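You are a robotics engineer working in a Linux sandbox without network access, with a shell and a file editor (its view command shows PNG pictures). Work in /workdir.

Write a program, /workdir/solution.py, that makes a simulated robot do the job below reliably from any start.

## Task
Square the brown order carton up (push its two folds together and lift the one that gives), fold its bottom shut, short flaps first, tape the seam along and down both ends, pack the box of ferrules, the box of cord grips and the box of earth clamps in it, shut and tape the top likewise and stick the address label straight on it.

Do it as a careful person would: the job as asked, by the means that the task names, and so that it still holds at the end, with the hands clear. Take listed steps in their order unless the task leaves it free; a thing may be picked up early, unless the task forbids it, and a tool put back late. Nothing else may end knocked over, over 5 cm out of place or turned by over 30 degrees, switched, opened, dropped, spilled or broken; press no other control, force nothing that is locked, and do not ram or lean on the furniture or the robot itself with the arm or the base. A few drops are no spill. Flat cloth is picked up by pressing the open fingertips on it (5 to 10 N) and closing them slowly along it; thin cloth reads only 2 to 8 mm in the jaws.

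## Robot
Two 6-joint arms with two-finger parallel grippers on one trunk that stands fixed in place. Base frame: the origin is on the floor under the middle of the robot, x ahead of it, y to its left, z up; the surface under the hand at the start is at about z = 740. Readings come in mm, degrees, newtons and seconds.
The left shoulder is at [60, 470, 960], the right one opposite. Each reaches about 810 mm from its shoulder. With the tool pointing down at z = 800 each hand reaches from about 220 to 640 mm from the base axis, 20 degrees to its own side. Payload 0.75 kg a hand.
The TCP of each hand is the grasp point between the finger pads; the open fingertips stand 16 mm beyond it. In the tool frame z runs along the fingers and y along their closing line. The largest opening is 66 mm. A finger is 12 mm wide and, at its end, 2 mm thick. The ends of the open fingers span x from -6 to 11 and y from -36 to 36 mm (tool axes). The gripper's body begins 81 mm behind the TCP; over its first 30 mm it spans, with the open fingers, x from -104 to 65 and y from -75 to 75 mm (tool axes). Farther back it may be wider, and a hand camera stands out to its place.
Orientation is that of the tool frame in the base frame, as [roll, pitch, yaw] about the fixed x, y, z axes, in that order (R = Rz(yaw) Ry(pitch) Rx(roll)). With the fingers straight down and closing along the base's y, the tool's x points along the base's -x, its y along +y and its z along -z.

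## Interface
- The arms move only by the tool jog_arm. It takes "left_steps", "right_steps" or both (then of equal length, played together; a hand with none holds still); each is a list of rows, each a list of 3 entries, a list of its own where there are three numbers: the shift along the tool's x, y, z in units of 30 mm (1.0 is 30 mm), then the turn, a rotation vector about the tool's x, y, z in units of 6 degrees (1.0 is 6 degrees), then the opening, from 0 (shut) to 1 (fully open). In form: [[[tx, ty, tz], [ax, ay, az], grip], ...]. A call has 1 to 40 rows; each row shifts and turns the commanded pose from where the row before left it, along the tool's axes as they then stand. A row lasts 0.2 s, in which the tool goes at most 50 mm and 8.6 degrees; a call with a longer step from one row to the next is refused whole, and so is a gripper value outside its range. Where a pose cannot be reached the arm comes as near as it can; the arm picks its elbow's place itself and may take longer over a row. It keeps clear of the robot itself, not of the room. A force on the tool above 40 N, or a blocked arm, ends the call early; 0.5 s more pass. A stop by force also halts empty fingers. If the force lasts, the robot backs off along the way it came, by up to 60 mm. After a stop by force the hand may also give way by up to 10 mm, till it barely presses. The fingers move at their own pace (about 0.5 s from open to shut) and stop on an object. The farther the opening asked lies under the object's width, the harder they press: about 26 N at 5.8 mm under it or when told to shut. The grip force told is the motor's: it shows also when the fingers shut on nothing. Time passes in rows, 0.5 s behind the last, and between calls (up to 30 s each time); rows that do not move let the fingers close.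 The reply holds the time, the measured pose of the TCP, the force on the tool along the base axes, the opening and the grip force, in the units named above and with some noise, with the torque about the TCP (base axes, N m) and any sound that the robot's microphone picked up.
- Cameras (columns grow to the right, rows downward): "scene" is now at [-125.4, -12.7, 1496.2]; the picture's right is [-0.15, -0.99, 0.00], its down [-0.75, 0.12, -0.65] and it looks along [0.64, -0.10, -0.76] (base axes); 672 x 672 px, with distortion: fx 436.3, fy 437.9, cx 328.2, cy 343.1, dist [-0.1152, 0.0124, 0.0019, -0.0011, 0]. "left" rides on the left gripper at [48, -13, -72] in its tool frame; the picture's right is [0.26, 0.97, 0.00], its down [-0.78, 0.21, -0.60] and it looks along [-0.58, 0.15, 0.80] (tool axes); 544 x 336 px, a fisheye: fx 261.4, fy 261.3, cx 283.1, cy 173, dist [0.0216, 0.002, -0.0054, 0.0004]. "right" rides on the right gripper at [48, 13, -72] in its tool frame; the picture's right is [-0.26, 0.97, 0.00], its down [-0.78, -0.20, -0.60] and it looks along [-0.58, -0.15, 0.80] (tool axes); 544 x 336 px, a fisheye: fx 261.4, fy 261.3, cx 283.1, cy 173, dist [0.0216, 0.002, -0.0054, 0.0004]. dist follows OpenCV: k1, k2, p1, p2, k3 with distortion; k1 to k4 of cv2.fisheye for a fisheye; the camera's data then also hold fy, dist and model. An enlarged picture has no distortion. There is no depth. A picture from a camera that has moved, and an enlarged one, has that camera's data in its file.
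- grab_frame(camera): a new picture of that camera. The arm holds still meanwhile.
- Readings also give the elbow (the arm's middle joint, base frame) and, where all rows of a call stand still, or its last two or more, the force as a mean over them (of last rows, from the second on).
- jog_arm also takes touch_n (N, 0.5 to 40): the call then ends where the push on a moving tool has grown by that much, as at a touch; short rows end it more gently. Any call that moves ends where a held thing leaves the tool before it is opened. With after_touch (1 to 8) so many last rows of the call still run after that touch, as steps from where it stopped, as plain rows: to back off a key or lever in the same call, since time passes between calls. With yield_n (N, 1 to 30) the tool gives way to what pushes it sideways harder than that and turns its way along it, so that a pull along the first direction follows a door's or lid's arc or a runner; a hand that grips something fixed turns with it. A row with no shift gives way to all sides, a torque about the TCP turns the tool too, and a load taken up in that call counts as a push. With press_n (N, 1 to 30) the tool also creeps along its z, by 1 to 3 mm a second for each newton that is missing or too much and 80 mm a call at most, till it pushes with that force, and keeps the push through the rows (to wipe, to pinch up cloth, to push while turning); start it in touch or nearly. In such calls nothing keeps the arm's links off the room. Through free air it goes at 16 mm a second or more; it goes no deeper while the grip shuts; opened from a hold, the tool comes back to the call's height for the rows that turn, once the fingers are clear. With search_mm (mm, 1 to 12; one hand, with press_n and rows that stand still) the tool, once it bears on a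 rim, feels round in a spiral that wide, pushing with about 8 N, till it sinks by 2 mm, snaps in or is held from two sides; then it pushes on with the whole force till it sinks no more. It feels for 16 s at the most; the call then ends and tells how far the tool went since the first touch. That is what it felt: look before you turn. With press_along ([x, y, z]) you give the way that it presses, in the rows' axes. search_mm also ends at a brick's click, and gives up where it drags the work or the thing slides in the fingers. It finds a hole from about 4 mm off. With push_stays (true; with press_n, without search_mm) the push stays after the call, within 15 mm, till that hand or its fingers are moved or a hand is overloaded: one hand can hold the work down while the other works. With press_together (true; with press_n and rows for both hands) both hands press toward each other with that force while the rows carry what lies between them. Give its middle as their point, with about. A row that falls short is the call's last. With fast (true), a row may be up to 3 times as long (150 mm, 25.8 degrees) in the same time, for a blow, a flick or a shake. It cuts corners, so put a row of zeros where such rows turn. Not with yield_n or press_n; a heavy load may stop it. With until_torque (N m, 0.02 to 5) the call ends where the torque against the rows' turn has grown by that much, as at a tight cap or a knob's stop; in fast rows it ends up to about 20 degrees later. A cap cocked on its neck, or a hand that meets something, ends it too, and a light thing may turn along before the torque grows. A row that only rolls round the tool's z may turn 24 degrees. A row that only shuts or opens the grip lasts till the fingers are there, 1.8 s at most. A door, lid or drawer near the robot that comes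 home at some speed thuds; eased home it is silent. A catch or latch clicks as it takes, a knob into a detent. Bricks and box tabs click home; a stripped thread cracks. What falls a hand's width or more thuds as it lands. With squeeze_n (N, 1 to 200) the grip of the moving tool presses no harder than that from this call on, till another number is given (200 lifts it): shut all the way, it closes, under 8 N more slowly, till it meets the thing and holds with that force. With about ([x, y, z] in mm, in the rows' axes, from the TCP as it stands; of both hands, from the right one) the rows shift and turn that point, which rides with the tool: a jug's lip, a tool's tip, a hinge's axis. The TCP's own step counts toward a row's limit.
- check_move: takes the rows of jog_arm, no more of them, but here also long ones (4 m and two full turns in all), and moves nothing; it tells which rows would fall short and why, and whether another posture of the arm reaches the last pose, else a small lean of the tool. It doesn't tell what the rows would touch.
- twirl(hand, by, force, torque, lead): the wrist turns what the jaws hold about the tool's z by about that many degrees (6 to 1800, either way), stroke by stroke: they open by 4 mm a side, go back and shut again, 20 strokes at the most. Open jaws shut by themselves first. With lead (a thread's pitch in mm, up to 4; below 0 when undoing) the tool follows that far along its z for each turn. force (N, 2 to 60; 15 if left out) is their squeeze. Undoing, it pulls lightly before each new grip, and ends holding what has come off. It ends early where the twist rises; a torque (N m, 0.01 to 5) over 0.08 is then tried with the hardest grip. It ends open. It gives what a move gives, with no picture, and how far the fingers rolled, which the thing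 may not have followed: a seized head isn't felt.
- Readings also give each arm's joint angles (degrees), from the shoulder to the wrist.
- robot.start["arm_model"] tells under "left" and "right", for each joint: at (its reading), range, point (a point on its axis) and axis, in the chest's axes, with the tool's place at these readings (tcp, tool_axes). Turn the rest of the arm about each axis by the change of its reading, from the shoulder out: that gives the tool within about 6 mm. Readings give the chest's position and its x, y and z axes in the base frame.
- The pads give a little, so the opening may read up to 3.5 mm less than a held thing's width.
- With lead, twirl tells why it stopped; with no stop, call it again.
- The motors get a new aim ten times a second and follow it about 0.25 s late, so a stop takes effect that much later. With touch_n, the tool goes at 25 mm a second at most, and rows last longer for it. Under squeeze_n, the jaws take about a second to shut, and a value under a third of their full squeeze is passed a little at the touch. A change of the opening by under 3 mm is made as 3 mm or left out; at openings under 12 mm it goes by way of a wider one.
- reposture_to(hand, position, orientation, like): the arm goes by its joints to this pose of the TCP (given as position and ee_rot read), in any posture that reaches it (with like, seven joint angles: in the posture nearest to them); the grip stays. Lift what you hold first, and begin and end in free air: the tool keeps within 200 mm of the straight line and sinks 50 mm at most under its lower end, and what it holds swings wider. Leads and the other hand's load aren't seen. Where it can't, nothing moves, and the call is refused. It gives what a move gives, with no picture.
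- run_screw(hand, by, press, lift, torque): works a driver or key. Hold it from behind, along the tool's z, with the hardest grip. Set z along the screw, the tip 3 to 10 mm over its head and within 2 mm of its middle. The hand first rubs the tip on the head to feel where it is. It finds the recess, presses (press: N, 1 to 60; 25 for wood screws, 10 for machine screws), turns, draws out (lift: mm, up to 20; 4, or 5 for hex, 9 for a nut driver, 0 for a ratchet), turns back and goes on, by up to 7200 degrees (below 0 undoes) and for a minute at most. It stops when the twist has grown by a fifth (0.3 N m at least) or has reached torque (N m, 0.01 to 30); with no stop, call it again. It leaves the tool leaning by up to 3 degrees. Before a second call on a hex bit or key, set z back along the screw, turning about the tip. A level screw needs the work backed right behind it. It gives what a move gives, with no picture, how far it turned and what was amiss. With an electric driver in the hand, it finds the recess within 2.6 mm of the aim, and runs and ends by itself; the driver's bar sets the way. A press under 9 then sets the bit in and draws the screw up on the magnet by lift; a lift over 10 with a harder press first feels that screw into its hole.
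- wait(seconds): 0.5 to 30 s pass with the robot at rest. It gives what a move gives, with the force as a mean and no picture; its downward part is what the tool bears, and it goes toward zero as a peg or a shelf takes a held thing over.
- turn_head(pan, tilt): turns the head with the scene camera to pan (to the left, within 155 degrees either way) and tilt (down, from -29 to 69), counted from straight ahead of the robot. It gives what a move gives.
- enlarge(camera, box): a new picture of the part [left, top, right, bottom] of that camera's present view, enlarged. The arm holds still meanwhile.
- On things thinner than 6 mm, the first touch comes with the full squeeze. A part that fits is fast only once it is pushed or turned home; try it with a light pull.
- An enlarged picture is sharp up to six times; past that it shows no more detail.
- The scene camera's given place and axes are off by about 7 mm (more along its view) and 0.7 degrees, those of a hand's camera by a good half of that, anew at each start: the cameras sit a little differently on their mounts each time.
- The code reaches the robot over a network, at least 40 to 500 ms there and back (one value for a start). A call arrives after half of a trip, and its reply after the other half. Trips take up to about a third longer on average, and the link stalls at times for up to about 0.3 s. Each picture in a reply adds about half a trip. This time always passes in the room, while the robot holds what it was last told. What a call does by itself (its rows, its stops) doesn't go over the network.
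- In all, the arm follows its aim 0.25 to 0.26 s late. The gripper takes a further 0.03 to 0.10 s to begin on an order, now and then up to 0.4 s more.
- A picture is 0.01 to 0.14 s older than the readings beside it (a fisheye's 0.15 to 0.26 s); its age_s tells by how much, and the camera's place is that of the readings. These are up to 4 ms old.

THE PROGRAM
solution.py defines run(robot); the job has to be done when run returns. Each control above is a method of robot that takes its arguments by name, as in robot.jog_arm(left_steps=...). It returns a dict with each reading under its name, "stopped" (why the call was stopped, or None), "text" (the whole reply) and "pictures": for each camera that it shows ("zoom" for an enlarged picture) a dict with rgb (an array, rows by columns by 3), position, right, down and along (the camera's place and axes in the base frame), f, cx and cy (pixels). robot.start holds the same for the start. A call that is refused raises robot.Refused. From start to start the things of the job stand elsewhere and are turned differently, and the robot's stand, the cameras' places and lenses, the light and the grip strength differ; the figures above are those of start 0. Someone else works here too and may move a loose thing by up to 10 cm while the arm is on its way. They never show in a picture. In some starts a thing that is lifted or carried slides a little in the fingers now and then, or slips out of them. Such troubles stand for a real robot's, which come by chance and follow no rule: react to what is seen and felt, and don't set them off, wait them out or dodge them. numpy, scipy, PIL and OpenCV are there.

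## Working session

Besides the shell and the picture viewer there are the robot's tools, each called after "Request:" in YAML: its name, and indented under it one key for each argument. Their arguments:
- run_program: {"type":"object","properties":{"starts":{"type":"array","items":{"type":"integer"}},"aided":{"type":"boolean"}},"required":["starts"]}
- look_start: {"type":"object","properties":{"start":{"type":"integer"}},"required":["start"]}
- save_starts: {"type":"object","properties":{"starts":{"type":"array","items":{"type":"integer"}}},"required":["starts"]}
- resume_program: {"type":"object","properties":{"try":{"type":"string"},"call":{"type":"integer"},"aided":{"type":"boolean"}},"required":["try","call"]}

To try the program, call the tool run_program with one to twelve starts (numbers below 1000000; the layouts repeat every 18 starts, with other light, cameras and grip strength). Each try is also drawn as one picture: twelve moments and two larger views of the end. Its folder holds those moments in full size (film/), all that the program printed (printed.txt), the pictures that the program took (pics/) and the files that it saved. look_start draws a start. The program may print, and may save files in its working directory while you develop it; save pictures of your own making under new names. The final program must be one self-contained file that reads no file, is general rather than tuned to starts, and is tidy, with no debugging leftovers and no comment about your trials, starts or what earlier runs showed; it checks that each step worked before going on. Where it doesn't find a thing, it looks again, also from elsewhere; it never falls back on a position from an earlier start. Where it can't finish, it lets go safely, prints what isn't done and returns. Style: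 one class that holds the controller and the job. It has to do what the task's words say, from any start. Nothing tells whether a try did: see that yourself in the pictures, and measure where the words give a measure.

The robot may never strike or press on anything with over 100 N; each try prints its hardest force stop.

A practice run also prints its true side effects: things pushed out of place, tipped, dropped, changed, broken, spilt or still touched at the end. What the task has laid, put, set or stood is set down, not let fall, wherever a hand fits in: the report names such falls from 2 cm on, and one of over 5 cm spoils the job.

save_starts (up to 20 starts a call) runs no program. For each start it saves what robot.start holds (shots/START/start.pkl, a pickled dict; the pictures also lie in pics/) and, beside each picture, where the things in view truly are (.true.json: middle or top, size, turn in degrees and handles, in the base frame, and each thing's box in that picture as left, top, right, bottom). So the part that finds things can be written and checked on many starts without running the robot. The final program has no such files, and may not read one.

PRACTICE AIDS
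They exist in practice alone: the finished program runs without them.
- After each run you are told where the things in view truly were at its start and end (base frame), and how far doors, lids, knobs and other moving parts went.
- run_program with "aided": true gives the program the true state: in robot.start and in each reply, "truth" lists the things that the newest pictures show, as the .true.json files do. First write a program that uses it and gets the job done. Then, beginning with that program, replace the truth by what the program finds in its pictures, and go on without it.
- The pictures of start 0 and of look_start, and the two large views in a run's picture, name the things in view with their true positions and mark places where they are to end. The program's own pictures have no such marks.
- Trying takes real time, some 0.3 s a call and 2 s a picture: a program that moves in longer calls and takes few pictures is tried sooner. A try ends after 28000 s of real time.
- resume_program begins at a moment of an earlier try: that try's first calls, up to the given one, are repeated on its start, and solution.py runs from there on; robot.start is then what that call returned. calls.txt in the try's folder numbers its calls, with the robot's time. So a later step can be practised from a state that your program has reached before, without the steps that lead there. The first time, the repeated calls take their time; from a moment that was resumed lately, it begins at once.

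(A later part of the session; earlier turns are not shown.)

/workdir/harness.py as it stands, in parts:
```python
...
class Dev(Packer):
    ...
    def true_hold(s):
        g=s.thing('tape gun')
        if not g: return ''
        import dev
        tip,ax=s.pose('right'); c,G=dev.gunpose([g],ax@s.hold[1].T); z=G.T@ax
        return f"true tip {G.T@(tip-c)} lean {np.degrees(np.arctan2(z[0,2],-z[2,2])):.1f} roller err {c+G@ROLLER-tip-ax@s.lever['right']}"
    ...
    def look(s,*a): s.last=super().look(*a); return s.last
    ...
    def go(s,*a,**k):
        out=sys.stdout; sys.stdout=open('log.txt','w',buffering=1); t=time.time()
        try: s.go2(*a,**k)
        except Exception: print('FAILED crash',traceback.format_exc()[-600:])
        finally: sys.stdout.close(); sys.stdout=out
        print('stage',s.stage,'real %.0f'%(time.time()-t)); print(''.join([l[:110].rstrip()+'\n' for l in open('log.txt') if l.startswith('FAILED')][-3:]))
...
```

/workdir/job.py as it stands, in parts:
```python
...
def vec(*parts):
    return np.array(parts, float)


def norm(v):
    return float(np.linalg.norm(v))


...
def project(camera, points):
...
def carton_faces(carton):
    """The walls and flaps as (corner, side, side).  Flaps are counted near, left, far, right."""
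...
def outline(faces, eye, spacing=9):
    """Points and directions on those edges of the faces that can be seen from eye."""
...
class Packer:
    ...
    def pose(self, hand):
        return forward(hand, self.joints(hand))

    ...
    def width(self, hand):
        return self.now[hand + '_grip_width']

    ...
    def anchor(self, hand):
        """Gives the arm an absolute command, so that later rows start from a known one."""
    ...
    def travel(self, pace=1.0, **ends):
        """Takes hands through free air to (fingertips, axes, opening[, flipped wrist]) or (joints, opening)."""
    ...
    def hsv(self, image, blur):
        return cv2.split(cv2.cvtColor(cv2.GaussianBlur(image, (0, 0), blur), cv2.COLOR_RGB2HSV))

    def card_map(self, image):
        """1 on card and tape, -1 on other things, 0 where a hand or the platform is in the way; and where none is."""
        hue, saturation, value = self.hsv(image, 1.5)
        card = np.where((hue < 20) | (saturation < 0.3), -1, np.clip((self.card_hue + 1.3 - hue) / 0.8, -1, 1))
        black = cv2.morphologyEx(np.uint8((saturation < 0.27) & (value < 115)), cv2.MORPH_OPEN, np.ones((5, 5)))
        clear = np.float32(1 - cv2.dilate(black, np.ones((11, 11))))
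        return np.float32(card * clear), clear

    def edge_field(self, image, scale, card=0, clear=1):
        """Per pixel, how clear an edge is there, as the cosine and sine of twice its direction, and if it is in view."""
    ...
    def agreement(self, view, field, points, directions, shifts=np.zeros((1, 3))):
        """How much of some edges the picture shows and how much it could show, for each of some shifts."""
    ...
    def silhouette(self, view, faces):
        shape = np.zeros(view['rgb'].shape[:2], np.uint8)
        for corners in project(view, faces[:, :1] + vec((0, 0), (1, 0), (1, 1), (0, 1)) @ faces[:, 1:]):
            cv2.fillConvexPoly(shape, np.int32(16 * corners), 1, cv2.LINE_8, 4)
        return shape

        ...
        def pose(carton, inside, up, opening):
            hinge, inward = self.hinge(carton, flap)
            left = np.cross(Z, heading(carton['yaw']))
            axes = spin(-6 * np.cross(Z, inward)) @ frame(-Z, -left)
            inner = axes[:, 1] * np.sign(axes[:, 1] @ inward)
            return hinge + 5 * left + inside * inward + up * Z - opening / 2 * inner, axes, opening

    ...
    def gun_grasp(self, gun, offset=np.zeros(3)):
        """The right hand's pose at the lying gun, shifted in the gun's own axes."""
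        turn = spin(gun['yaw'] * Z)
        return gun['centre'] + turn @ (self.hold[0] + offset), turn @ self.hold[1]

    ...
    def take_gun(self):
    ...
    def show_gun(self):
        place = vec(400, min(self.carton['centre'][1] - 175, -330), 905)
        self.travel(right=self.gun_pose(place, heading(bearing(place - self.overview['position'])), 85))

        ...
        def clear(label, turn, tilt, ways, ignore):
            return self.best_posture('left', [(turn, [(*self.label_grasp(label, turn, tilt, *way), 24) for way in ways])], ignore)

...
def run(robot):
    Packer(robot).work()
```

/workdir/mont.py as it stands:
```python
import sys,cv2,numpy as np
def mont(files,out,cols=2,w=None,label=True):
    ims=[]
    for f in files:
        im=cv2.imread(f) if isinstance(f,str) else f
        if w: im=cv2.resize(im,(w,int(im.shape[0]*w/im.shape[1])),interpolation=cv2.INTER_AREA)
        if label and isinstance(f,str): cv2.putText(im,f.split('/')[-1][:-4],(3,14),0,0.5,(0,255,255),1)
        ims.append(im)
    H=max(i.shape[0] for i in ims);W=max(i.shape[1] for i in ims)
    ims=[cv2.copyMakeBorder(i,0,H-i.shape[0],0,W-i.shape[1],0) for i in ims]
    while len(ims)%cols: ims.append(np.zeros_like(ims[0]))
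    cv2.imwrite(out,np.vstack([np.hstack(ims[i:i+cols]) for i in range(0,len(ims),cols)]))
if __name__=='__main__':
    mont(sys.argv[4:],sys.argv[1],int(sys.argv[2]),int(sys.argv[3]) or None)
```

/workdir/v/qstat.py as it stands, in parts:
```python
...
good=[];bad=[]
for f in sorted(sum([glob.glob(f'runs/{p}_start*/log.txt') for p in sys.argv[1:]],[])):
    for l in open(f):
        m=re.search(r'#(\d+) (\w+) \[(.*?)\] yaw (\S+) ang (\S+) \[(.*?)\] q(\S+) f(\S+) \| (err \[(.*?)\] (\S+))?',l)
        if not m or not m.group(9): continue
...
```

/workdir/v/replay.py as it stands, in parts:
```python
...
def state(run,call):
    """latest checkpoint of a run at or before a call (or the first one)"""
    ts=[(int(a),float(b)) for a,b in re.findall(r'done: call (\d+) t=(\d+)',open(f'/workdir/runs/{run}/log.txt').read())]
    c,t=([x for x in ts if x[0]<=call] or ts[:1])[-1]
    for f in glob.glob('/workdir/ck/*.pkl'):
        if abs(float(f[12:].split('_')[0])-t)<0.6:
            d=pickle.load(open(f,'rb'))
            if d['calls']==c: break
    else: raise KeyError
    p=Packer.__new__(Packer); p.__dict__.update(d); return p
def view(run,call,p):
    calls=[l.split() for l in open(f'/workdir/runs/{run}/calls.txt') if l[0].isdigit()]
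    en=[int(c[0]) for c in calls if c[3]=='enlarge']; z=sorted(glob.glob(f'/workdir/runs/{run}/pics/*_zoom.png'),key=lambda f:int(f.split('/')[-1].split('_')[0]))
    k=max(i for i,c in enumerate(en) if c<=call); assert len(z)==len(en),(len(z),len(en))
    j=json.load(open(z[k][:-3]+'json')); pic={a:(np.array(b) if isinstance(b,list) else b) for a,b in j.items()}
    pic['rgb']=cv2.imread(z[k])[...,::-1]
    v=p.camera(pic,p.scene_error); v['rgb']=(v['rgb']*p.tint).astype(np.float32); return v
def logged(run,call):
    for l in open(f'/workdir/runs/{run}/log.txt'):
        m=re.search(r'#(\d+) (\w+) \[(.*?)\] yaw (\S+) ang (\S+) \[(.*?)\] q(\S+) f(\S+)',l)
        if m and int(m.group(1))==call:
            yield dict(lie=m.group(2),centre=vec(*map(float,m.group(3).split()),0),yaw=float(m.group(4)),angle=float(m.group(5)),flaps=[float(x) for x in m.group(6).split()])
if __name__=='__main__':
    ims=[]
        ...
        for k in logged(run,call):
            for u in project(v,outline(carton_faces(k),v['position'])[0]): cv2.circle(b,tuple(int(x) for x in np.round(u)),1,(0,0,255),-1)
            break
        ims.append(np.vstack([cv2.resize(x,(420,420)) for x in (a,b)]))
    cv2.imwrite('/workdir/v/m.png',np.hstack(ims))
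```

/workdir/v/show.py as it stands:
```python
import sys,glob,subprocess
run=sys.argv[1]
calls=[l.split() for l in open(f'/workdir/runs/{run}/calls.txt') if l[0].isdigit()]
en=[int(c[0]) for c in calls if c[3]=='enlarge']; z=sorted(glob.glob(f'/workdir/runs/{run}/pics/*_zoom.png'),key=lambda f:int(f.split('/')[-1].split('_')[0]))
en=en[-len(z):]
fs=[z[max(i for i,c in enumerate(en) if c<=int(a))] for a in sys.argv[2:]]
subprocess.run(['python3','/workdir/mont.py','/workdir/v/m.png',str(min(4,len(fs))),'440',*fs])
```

```bash
cd /workdir; cat > v/fillstat.py <<'E'
import sys; sys.path.insert(0,'/workdir/v')
from replay import *
import replay
from multiprocessing import Pool
def one(run):
    out=[]; cache={}
    L=open(f'/workdir/runs/{run}/log.txt').read().split('\n')
    if not any('done: call' in l for l in L): return out
    try: p=state(run,0)
    except KeyError: return out
    first=int(re.search(r'done: call (\d+)',' '.join(L)).group(1))
    for l in L:
        m=re.search(r'#(\d+) (\w+) \[(.*?)\] yaw (\S+) ang (\S+) \[(.*?)\] q(\S+) f(\S+) \| (err \[(.*?)\] (\S+))?',l)
        if not m or not m.group(9) or int(m.group(1))<first-1: continue
        if float(m.group(7))>.3: continue
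        e=np.array(m.group(10).split(),float); n=np.linalg.norm(e); y=float(m.group(11))
        ok=(n<12 or abs(n-143)<12) and (abs((y+90)%180-90)<4 or y!=y)
        k=dict(lie=m.group(2),centre=vec(*map(float,m.group(3).split()),0),yaw=float(m.group(4)),angle=float(m.group(5)),flaps=[float(x) for x in m.group(6).split()])
        v=view(run,int(m.group(1)),p); card,clear=p.card_map(v['rgb']); fine=p.edge_field(v['rgb'],1,card,clear)
        F=carton_faces(k); seen,most=p.agreement(v,fine,*outline(F,v['position']))
        shape=p.silhouette(v,F); ring=cv2.dilate(shape,np.ones((31,31)))>cv2.dilate(shape,np.ones((5,5)))
        table=p.silhouette(v,np.array([[vec(p.near+10,-700,740),500*X,1100*Y]]))>0
        h,s,val=p.hsv(v['rgb'],1.5)
        mean=lambda m: card[m].sum()/(clear[m].sum()+1)
        f0=(mean(shape>0)-mean(ring))/2; f1=(mean((shape>0)&(s>.33))-mean(ring&table))/2
        out.append((ok,run[2:],m.group(1),k['lie'],round(k['angle']),round(float(seen[0]/most[0]),2),round(float(f0),2),round(float(f1),2)))
    return out
if __name__=='__main__':
    runs=[d[5:] for p in sys.argv[1:] for d in glob.glob(f'runs/{p}_start*')]
    R=sum(Pool(4).map(one,runs),[]); pickle.dump(R,open('/workdir/v/fill.pkl','wb'))
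    q=lambda r: r[5]*np.clip((r[7]-.3)/.45,0,1)
    for ok in (True,False):
        S=sorted([r for r in R if r[0]==ok],key=q,reverse=not ok); print(ok,len(S))
        for r in S[:16]: print('  ',r[1:],round(q(r),2))
E
nproc; time python3 v/fillstat.py 097 094 092
```

```text
2
True 409
   ('7_start31', '73', 'tube', 2, -0.01, 0.34, 0.58) -0.01
   ('7_start31', '72', 'tube', 2, -0.01, 0.33, 0.57) -0.01
   ('7_start31', '75', 'tube', 2, -0.01, 0.33, 0.57) -0.01
   ('7_start31', '151', 'legs', 94, -0.01, 0.27, 0.34) -0.0
   ('7_start30', '262', 'legs', 88, 0.12, 0.25, 0.26) 0.0
   ('7_start30', '264', 'legs', 87, 0.1, 0.26, 0.27) 0.0
   ('7_start30', '265', 'legs', 88, 0.13, 0.25, 0.26) 0.0
   ('7_start30', '276', 'legs', 87, 0.11, 0.26, 0.27) 0.0
   ('7_start30', '280', 'legs', 88, 0.09, 0.26, 0.27) 0.0
   ('7_start30', '301', 'legs', 88, 0.07, 0.26, 0.28) 0.0
   ('7_start30', '312', 'legs', 88, 0.09, 0.26, 0.27) 0.0
   ('7_start30', '314', 'legs', 88, 0.11, 0.27, 0.28) 0.0
   ('7_start30', '318', 'legs', 88, 0.05, 0.23, 0.24) 0.0
   ('7_start30', '333', 'side', 92, 0.11, 0.2, 0.2) 0.0
   ('7_start30', '337', 'side', 93, 0.07, 0.2, 0.2) 0.0
   ('7_start30', '401', 'upright', 93, 0.14, 0.17, 0.18) 0.0
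False 44
   ('7_start8', '101', 'tube', 90, 0.32, 0.66, 0.76) 0.32
   ('2_start0', '116', 'legs', 84, 0.32, 0.69, 0.68) 0.27
   ('2_start12', '135', 'legs', 84, 0.26, 0.69, 0.8) 0.26
   ('2_start0', '114', 'legs', 87, 0.29, 0.71, 0.7) 0.26
   ('7_start8', '101', 'tube', 71, 0.16, 0.52, 0.61) 0.11
   ('7_start22', '130', 'tube', 30, 0.11, 0.58, 0.79) 0.11
   ('2_start7', '140', 'legs', 88, 0.22, 0.51, 0.48) 0.09
   ('4_start33', '385', 'legs', 86, 0.15, 0.49, 0.55) 0.08
   ('2_start16', '114', 'legs', 96, 0.15, 0.54, 0.52) 0.07
   ('4_start26', '329', 'legs', 97, 0.16, 0.44, 0.45) 0.05
   ('7_start8', '239', 'legs', 86, 0.13, 0.32, 0.48) 0.05
   ('2_start16', '116', 'tube', 89, 0.07, 0.56, 0.57) 0.04
   ('7_start28', '335', 'side', 92, 0.08, 0.52, 0.52) 0.04
   ('7_start8', '101', 'tube', 2, 0.19, 0.32, 0.39) 0.04
   ('2_start16', '114', 'tube', 88, 0.05, 0.55, 0.57) 0.03
   ('2_start0', '361', 'legs', 90, 0.08, 0.46, 0.46) 0.03
real	0m36.646s
user	0m58.746s
sys	0m2.600s
```

```bash
cd /workdir; python3 - <<'E'
s=open('v/replay.py').read()
s=s.replace("if d['calls']==c: break","g=re.search(r'label \\[(.*?)\\]',open(f'/workdir/runs/{run}/log.txt').read())\n            if d['calls']==c and (not g or norm(d['label']['centre'][:2]-np.array(g.group(1).split(),float))<3): break")
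open('v/replay.py','w').write(s)
E
python3 v/fillstat.py 097 094 092
```

```text
True 409
   ('2_start12', '197', 'legs', 90, 0.13, 0.46, 0.49) 0.05
   ('4_start31', '235', 'legs', 88, 0.45, 0.4, 0.4) 0.1
   ('4_start33', '404', 'side', 87, 0.13, 0.57, 0.66) 0.1
   ('4_start31', '225', 'legs', 87, 0.46, 0.45, 0.43) 0.13
   ('4_start31', '229', 'legs', 87, 0.41, 0.46, 0.45) 0.14
   ('4_start31', '224', 'legs', 87, 0.44, 0.44, 0.44) 0.14
   ('4_start31', '226', 'legs', 87, 0.44, 0.45, 0.44) 0.14
   ('4_start31', '236', 'legs', 88, 0.49, 0.43, 0.43) 0.14
   ('4_start31', '227', 'legs', 87, 0.46, 0.45, 0.44) 0.14
   ('4_start31', '218', 'legs', 88, 0.4, 0.48, 0.48) 0.16
   ('4_start31', '215', 'legs', 87, 0.45, 0.47, 0.47) 0.17
   ('7_start21', '395', 'legs', 88, 0.35, 0.52, 0.52) 0.17
   ('2_start12', '165', 'legs', 92, 0.35, 0.48, 0.52) 0.17
   ('4_start31', '230', 'legs', 88, 0.43, 0.48, 0.48) 0.17
   ('4_start31', '184', 'legs', 90, 0.25, 0.6, 0.61) 0.17
   ('2_start3', '69', 'tube', 2, 0.18, 0.93, 0.93) 0.18
False 44
   ('7_start8', '101', 'tube', 90, 0.32, 0.66, 0.76) 0.32
   ('2_start0', '116', 'legs', 84, 0.32, 0.69, 0.68) 0.27
   ('2_start12', '135', 'legs', 84, 0.26, 0.69, 0.8) 0.26
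   ('2_start0', '114', 'legs', 87, 0.29, 0.71, 0.7) 0.26
   ('4_start19', '172', 'legs', 94, 0.33, 0.53, 0.55) 0.18
   ('7_start8', '101', 'tube', 71, 0.16, 0.52, 0.61) 0.11
   ('7_start22', '130', 'tube', 30, 0.11, 0.58, 0.79) 0.11
   ('2_start7', '140', 'legs', 88, 0.22, 0.51, 0.48) 0.09
   ('4_start33', '385', 'legs', 86, 0.15, 0.49, 0.55) 0.08
   ('2_start16', '114', 'legs', 96, 0.15, 0.54, 0.52) 0.07
   ('4_start26', '329', 'legs', 97, 0.16, 0.44, 0.45) 0.05
   ('7_start8', '239', 'legs', 86, 0.13, 0.32, 0.48) 0.05
   ('2_start16', '116', 'tube', 89, 0.07, 0.56, 0.57) 0.04
   ('7_start28', '335', 'side', 92, 0.08, 0.52, 0.52) 0.04
   ('7_start8', '101', 'tube', 2, 0.19, 0.32, 0.39) 0.04
   ('2_start16', '114', 'tube', 88, 0.05, 0.55, 0.57) 0.03
```

```bash
cd /workdir; python3 - <<'E'
import sys; sys.path.insert(0,'/workdir/v')
from replay import *
ims=[]
for run,call in (('094_start31',235),('097_start21',395),('094_start33',404),('092_start12',197)):
    p=state(run,call); v=view(run,call,p); card,clear=p.card_map(v['rgb']); print(p.card_hue,p.near)
    a=np.clip(v['rgb'][...,::-1],0,255).astype(np.uint8); b=cv2.cvtColor(np.uint8(127+127*card),cv2.COLOR_GRAY2BGR)
    for k in logged(run,call):
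        for u in project(v,outline(carton_faces(k),v['position'])[0]): cv2.circle(b,tuple(int(x) for x in np.round(u)),1,(0,0,255),-1)
        break
    ims.append(np.vstack([cv2.resize(x,(380,380)) for x in (a,b)]))
cv2.imwrite('/workdir/v/m.png',np.hstack(ims))
E
```

```text
31.94934844970703 220.0
32.073097229003906 218.0
32.416847229003906 244.0
32.27882385253906 252.0
```

View /workdir/v/m.png

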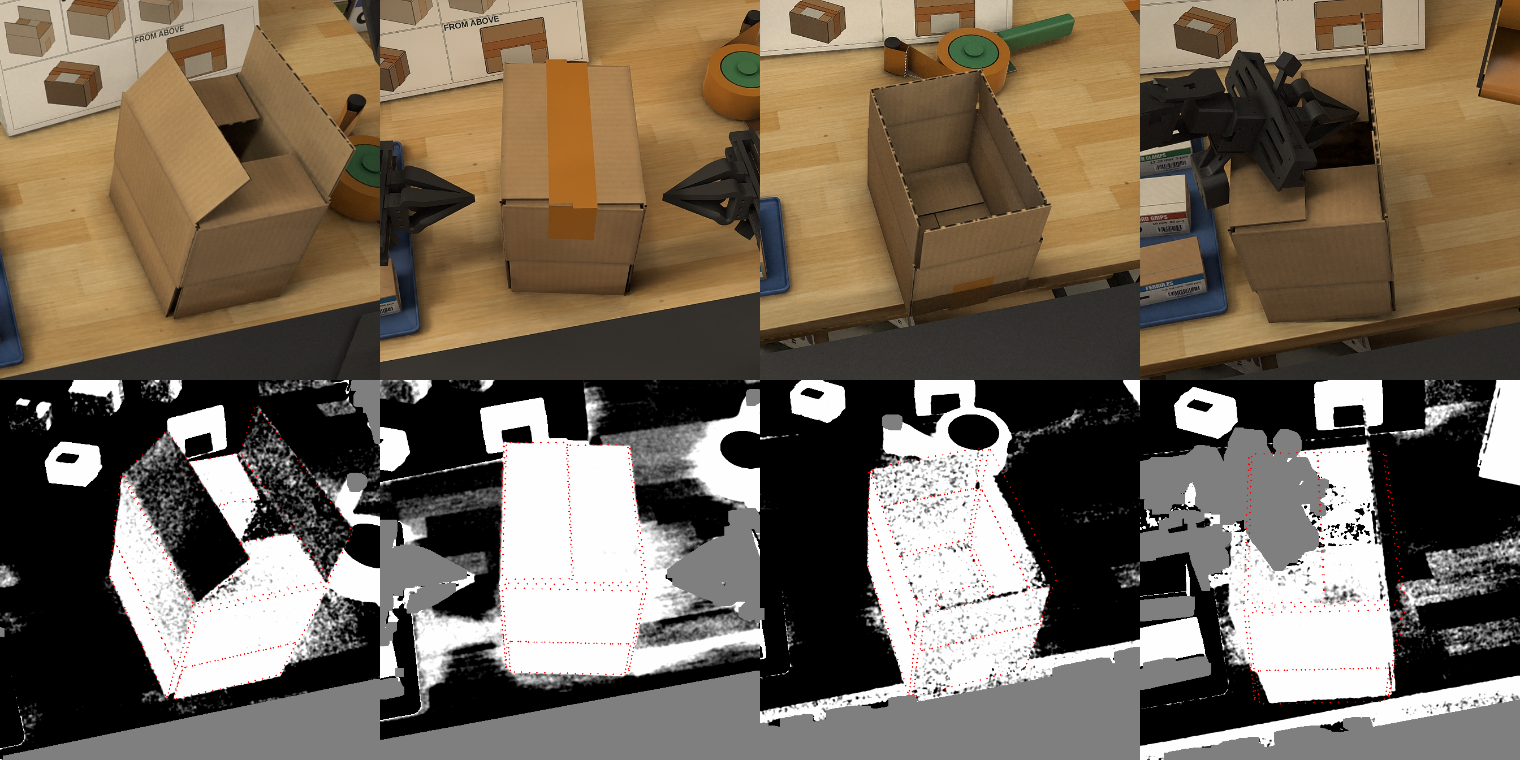

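```bash
cd /workdir; grep -n "==\|FAILED\| ! \|hold \[" runs/094_start33/log.txt | sed 's/  */ /g' | cut -c1-170 | sed -n 5,40p; echo; grep  "==\|FAILED\| ! \|hold \[" runs/092_start8/log.txt | sed 's/  */ /g' | cut -c1-170 | sed -n 5,24p;  grep -l "thud" runs/09*/log.txt
```

```text
60: ! #162 stopped in row 9 (right hand): the held thing left the tool
61: ! #163 stopped in row 1 (right hand): the held thing left the tool
82: ! #190 stopped in row 12 (right hand): the force on the tool passed its limit at 40 N (the readings are from after the stop) (hand on the other arm)
84:FAILED #190 a hand was stopped [('fold_flaps', 1176), ('fold_over', 1130), ('wedge', 1123), ('move', 406)]
87: ! #191 left hand out of reach, approached as far as the arm can: row 8 (row 8: the arm would meet the other arm; short by 5.0 mm and 0.0 degrees) | stopped in row 8 (
88:FAILED #191 a hand was stopped [('move', 406)]
89:FAILED #192 the right hand cannot reach [ 334. -197. 1080.] [('move', 402)]
106:== folding its bottom done: call 221 t=556
110: #234 hold [-36.5 -17. -7.5] 42.8 w 21.8 0.7434792147893745 true tip [-35.5 -19.5 -5.1] lean 42.9 roller err [ 5.6 -0.7 1.1]
137: #258 hold [-37.5 -17. -8. ] 42.0 w 22.0 0.7649425057941195 true tip [-35.5 -19.6 -5.4] lean 41.4 roller err [ 0.1 -0.1 2.6]
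142:== taping one end of its bottom done: call 272 t=679
161:== turning it round done: call 308 t=768
165: #322 hold [-36. -17. -8.5] 42.4 w 21.8 0.7371956784651903 true tip [-35.1 -19.9 -5.8] lean 42.1 roller err [ 6.9 -3. 1. ]
194: #348 hold [-38. -17. -9.] 42.4 w 21.8 0.7552849755762479 true tip [-36.4 -19.5 -6.5] lean 41.9 roller err [1.9 0.2 1.9]
197: ! #353 stopped in row 1 (right hand): the held thing left the tool
198: ! #354 right hand out of reach, approached as far as the arm can: row 22 (row 22: the arm can't take that pose from this posture; short by 5.0 mm and 2.0 degrees)
201:== taping the other end of its bottom done: call 365 t=909
213:== turning it over done: call 405 t=1013
222:FAILED #421 the box of ferrules was missed [('pack', 1568), ('take_box', 1525)]
230:FAILED #435 the box of ferrules was missed [('pack', 1568), ('take_box', 1525)]
237:FAILED #442 the box of ferrules is out of reach [('pack', 1568), ('take_box', 1516), ('approach', 513), ('plan', 1512)]

 ! #154 stopped in row 8 (right hand): the held thing left the tool
== folding its bottom done: call 181 t=426
 #194 hold [-45.5 -20. -12. ] 44.5 w 21.7 0.7604665946168542 true tip [-35.2 -14. -8.4] lean 42.9 roller err [-5.1 0.4 9.6]
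 ! #206 heard: rip, rip
 #214 hold [-43. -20. -13.] 41.9 w 21.8 0.7831984120269554 true tip [-33.4 -14.3 -9.7] lean 40.5 roller err [-10.1 5.1 9.8]
 ! #216 heard: thud | stopped in row 8 (right hand): the held thing left the tool
FAILED #229 the tape gun is not to be seen [('tape', 1287), ('take_gun', 1164), ('see_gun', 1161)]
FAILED #232 the tape gun is not to be seen [('tape', 1287), ('take_gun', 1164), ('see_gun', 1161)]
runs/092_start8/log.txt
runs/097_start30/log.txt
```

```bash
cd /workdir; sed -n 345,358p runs/094_start33/calls.txt | tr '\n' ';'; echo; sed -n 190,200p runs/094_start33/log.txt | cut -c1-220; sed -n 211,220p runs/092_start8/calls.txt | tr '\n' ';'; grep -A4 "#214 hold" runs/092_start8/log.txt | cut -c1-200; python3 v/show.py 094_start33 348 349 364 366; cp v/m.png v/m1.png; python3 v/show.py 092_start8 214 226 228 229; python3 mont.py v/m2.png 1 1500 v/m1.png v/m.png
```

```text
345 859.7 s jog_arm;346 860.8 s reposture_to;347 869.3 s jog_arm;348 869.6 s enlarge;349 870.1 s enlarge;350 873.0 s jog_arm;351 879.4 s jog_arm;352 880.5 s reposture_to;353 882.2 s jog_arm;354 887.4 s jog_arm;355 888.5 s reposture_to;356 892.0 s jog_arm;357 893.2 s jog_arm;358 895.4 s jog_arm;
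   #343 roll [-118.   -51.8    4.     0. ] miss [-0.8 -3.7  1.2] dq [ 1.1 -0.   0.8  0.1 -0.9  0.3] w 21.8 ['rip']
   #344 stroke:1304 R [  82.4 -122.2  964.7] m[ 2.6 -6.8  3. ] w22 F[-9  6 -8]
   #344 roll [-118.   -58.8    4.     0. ] miss [ 2.6 -6.8  3. ] dq [ 0.7 -0.3  0.9  0.3 -0.9 -0.5] w 21.8 []
   #345 stroke:1305 R [  48.8 -114.  1060.2] m[-0.4 -3.3 -2. ] w22 F[  1   1 -10]
   #348 hold [-38. -17.  -9.] 42.4 w 21.8 0.7552849755762479 true tip [-36.4 -19.5  -6.5] lean 41.9 roller err [1.9 0.2 1.9]
   #349 legs [ 344.4 -167.8] yaw -9.5 ang 90 [90 90 90 90] q0.26 f0.62 | err [ 16.9 140.4] -0.5 z866 tilt 90 th 89.4 bB91 fB90 lB93 rB94
   tape True
   ! #353 stopped in row 1 (right hand): the held thing left the tool
   ! #354 right hand out of reach, approached as far as the arm can: row 22 (row 22: the arm can't take that pose from this posture; short by 5.0 mm and 2.0 degrees)
   #364 legs [ 344.8 -168. ] yaw -9.6 ang 90 [90 90 90 90] q0.21 f0.55 | err [ 17.3 140.3] -0.6 z866 tilt 90 th 89.4 bB91 fB90 fT8 lB93 rB94
   tape True
211 494.9 s jog_arm;212 495.9 s reposture_to;213 503.1 s jog_arm;214 503.3 s enlarge;215 504.3 s reposture_to;216 507.1 s jog_arm;217 511.9 s jog_arm;218 512.9 s jog_arm;219 513.9 s jog_arm;220 516.0 s jog_arm;   #214 hold [-43. -20. -13.] 41.9 w 21.8 0.7831984120269554 true tip [-33.4 -14.3  -9.7] lean 40.5 roller err [-10.1   5.1   9.8]
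   ! #216 heard: thud | stopped in row 8 (right hand): the held thing left the tool
   #226 legs [ 353.4 -159.1] yaw -7.9 ang 89 [90 90 90 90] q0.27 f0.58 | err [ 0.7 -2. ] 0.1 z866 tilt 90 th 88.9 bB90 fB90 lB91 rB90
   #226 legs [ 353.8 -159.1] yaw -7.9 ang 89 [90 45 90 45] q0.18 f0.57 | err [ 1.1 -2. ] 0.1 z866 tilt 90 th 88.9 bB90 fB90 lB91 rB90
   tape False
```

View /workdir/v/m2.png

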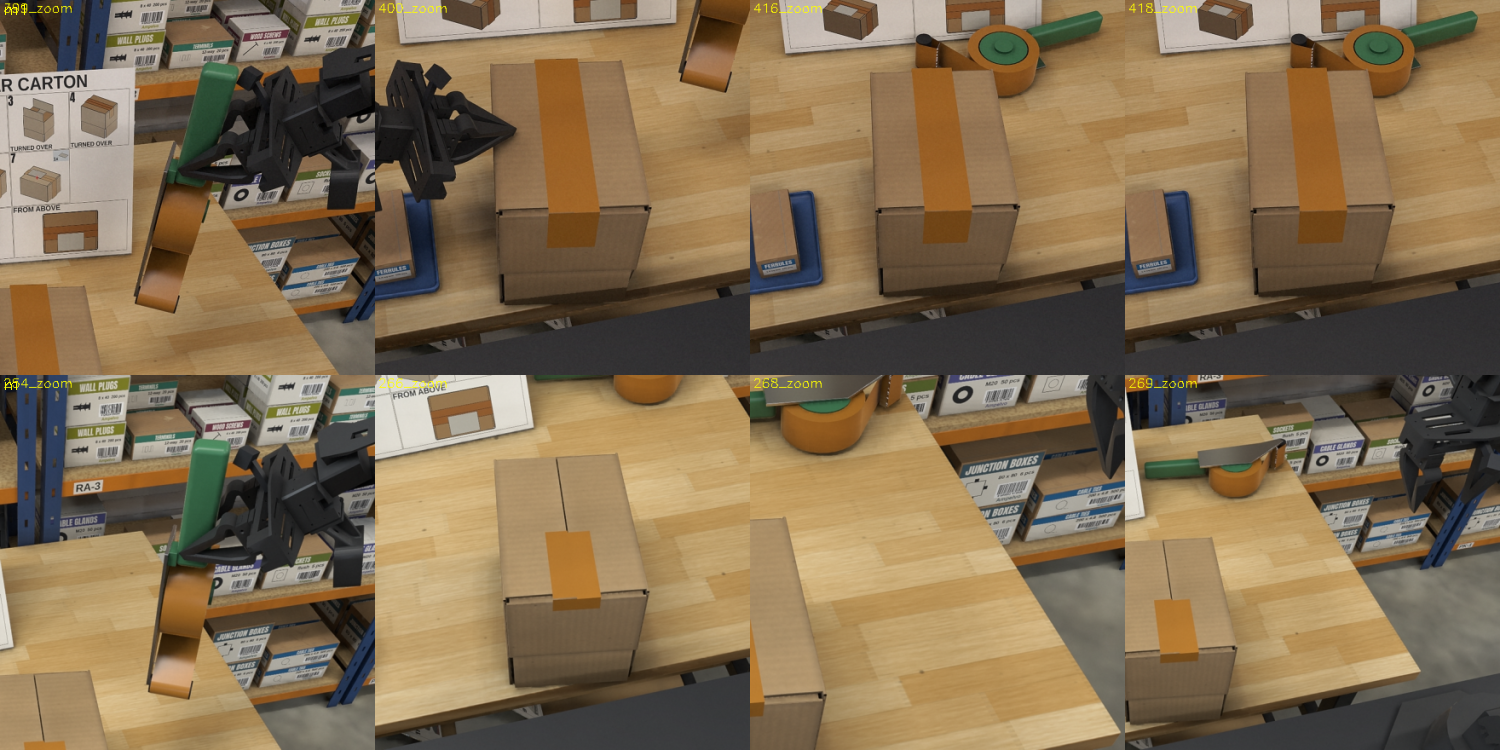

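```bash
cd /workdir; cat > solution.py <<'E'
import sys; sys.path.insert(0,'/workdir')
from harness import *
def run(robot):
    d=Dev(robot)
    def tell(w):
        d.look(d.pose('right')[0],260); print(f"{w} t={d.now['clock']:.0f} w{d.width('right'):.1f} F{d.now['right_gripper_force']:.0f}",d.true_hold()[:42])
    def test():
        d.take_gun(); tell('taken')
        for i in range(12):
            d.show_gun(); tell('show')
            if d.width('right')<12: return
            for k in range(3): d.anchor('right')
            tell('anchored')
            if d.width('right')<12: return
            d.travel(right=(*d.gun_grasp(d.gun_home,70*Z),0)); tell('hover')
            if d.width('right')<12: return
    d.stage=0; d.go(stages=[('x',test)],tries=1)
E
```

```text
(no output)
```

Request:
resume_program:
  try: "097_start30"
  call: 169
  aided: true

```text
start 30: the program ran to its end; ended at 658 s after 132 calls; force stops 0; side effects: oc gun is still touched; picture: runs/102_start30/film.png
truly, at the start (base frame, mm): brown order carton middle [454.0, -141.0, 742.0], turned -79.0 degrees; box of ferrules middle [346.0, 65.0, 765.0], turned -87.0 degrees; brown order carton inside top [405.0, -150.0, 813.0], turned -79.0 degrees; box of cord grips middle [438.0, 64.0, 766.0], turned -94.0 degrees; box of earth clamps middle [530.0, 64.0, 764.0], turned -88.0 degrees; address label middle [511.0, 224.0, 815.0], turned -59.0 degrees; order tray middle [438.0, 64.0, 745.0], turned -90.0 degrees; brown order carton back bottom flap middle [390.0, -295.0, 751.0], turned to 0.0 degrees (shut 90.0, open 0.0); label feeder middle [540.0, 242.0, 777.0], turned -59.0 degrees; brown order carton front bottom flap middle [364.0, -157.0, 742.0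], turned to 0.0 degrees (shut 90.0, open 0.0); brown order carton left bottom flap middle [363.0, -127.0, 748.0], turned to 0.0 degrees (shut 90.0, open 0.0); brown order carton back wall middle [480.0, -278.0, 751.0], turned to 178.0 degrees (shut 90.0, open 0.0); brown order carton left wall middle [449.0, -111.0, 748.0], turned to 2.0 degrees (shut 90.0, open 0.0); brown order carton back top flap middle [569.0, -261.0, 751.0], turned to 0.0 degrees (shut 90.0, open 0.0); brown order carton left top flap middle [534.0, -95.0, 748.0], turned to 0.0 degrees (shut 90.0, open 0.0); brown order carton front top flap middle [544.0, -124.0, 742.0], turned to 0.0 degrees (shut 90.0, open 0.0)
truly, at the end (base frame, mm): brown order carton middle [388.0, -78.0, 866.0], turned 169.0 degrees; box of ferrules middle [346.0, 65.0, 765.0], turned -87.0 degrees; brown order carton inside top [374.0, -148.0, 916.0], turned 169.0 degrees; box of cord grips middle [438.0, 64.0, 766.0], turned -94.0 degrees; box of earth clamps middle [530.0, 64.0, 764.0], turned -88.0 degrees; address label middle [511.0, 224.0, 815.0], turned -59.0 degrees; green tape gun middle [482.0, -472.0, 838.0], turned 7.0 degrees; brown order carton back wall middle [353.0, -217.0, 866.0], turned to 92.7 degrees (shut 90.0, open 0.0); brown order carton back top flap middle [353.0, -216.0, 775.0], turned to 1.0 degrees (shut 90.0, open 0.0); brown order carton left wall middle [470.0, -168.0, 866.0], turned to 87.3 degrees (shut 90.0, open 0.0); brown order carton back bottom flap middle [358.0, -190.0, 944.0], turned to 51.3 degrees (shut 90.0, open 0.0); brown order carton left top flap middle [470.0, -168.0, 779.0], turned to 0.0 degrees (shut 90.0, open 0.0); brown order carton left bottom flap middle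 [436.0, -159.0, 914.0], turned to 96.2 degrees (shut 90.0, open 0.0); brown order carton right bottom flap middle [305.0, -136.0, 916.0], turned to 94.3 degrees (shut 90.0, open 0.0); brown order carton right wall middle [270.0, -127.0, 866.0], turned to 87.3 degrees (shut 90.0, open 0.0); brown order carton right top flap middle [270.0, -127.0, 779.0], turned to -0.0 degrees (shut 90.0, open 0.0)
truly, parts that move: brown order carton back bottom flap turns from 90 (shut) to 0 (open) degrees: 0 at the start, -10.9 to 90.5 on the way, 51.3 at the end; brown order carton front bottom flap turns from 90 (shut) to 0 (open) degrees: 0 at the start, 0 to 90.5 on the way, 51.5 at the end; brown order carton left bottom flap turns from 90 (shut) to 0 (open) degrees: 0 at the start, 0 to 162.7 on the way, 96.2 at the end; brown order carton back wall turns from 90 (shut) to 0 (open) degrees: 178 at the start, 45 to 178 on the way, 92.7 at the end; brown order carton left wall turns from 90 (shut) to 0 (open) degrees: 2 at the start, 2 to 135 on the way, 87.3 at the end; brown order carton back top flap turns from 90 (shut) to 0 (open) degrees: 0 at the start, -0.3 to 4.1 on the way, 1 at the end; brown order carton left top flap turns from 90 (shut) to 0 (open) degrees: 0 at the start, 0 to 0 on the way, 0 at the end; brown order carton front top flap turns from 90 (shut) to 0 (open) degrees: 0 at the start, 0 to 3.7 on the way, 1 at the end
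resumed 395.3_292_467_310.pkl 395.3_292_467_310 stage 4
stage 1 real 319
```

```bash
cd /workdir; sed 's/  */ /g; s/true tip//' runs/102_start30/log.txt | cut -c1-70 | awk '{printf "%s | ", $0; if (NR%3==1) print ""}'
```

```text
taken t=413 w21.9 F34  [-40.9 -18.1 -13.8] lean 38.7 rol | 
show t=423 w21.9 F33  [-39.8 -19. -15.4] lean 38.6 rol | anchored t=426 w21.9 F33  [-39.8 -18.3 -15.7] lean 38.1 rol | hover t=435 w21.9 F33  [-39.8 -18.2 -13.1] lean 39.1 rol | 
show t=443 w21.9 F34  [-39.6 -18.8 -15.2] lean 38.6 rol | anchored t=446 w21.9 F33  [-40.5 -18.2 -16. ] lean 38.0 rol | hover t=455 w21.9 F34  [-40.9 -18.4 -14.3] lean 39.0 rol | 
show t=463 w21.6 F33  [-41.1 -19.1 -12.9] lean 39.6 rol | anchored t=467 w21.6 F33  [-41.9 -19.2 -13.1] lean 39.6 rol | hover t=475 w21.6 F33  [-42.3 -18.3 -12. ] lean 40.3 rol | 
show t=484 w21.6 F33  [-40. -18.1 -13.2] lean 39.7 rol | anchored t=487 w21.6 F33  [-42. -19. -13.5] lean 39.4 rol | hover t=495 w21.6 F33  [-41.7 -18.2 -12.3] lean 39.8 rol | 
show t=504 w21.6 F34  [-41.8 -18.2 -13.5] lean 39.4 rol | anchored t=507 w21.6 F32  [-41.4 -18.4 -13.8] lean 39.3 rol | hover t=516 w21.6 F33  [-42.6 -19.2 -11.4] lean 39.8 rol | 
show t=524 w21.6 F33  [-42. -18.5 -13.8] lean 39.5 rol | anchored t=527 w21.6 F33  [-41.6 -18.1 -14. ] lean 39.2 rol | hover t=536 w21.6 F33  [-42.4 -18.7 -11.6] lean 39.8 rol | 
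show t=544 w21.6 F34  [-42.1 -18.8 -13.6] lean 39.4 rol | anchored t=547 w21.6 F33  [-42. -19.1 -13.7] lean 39.4 rol | hover t=556 w21.6 F33  [-42.7 -18.6 -12.2] lean 39.7 rol | 
show t=564 w21.6 F33  [-42.2 -19. -13.7] lean 39.5 rol | anchored t=567 w21.6 F33  [-42.2 -17.7 -14.4] lean 39.2 rol | hover t=576 w21.6 F33  [-42.8 -19. -12.2] lean 39.7 rol | 
show t=584 w21.6 F33  [-41.9 -19.2 -13.4] lean 39.3 rol | anchored t=588 w21.6 F33  [-42.1 -19.4 -12.9] lean 39.3 rol | hover t=596 w21.6 F32  [-43. -17.9 -12.1] lean 39.7 rol | 
show t=605 w21.6 F33  [-42.3 -19. -13.9] lean 39.5 rol | anchored t=608 w21.6 F33  [-42.5 -18.3 -14.3] lean 39.0 rol | hover t=616 w21.6 F34  [-43.7 -18.3 -12.8] lean 39.7 rol | 
show t=625 w21.6 F33  [-44.7 -19.5 -11.2] lean 40.9 rol | anchored t=628 w21.6 F33  [-44.5 -19. -10.6] lean 40.8 rol | hover t=636 w21.6 F33  [-45.1 -18.8 -8.8] lean 41.6 rol | 
show t=645 w21.6 F33  [-44.3 -19.4 -11.2] lean 41.3 rol | anchored t=648 w21.6 F33  [-45.7 -18.4 -11.9] lean 40.6 rol | hover t=657 w21.6 F33  [-46. -18.8 -9.6] lean 41.5 rol | 
== x done: call 301 t=658 | 
```

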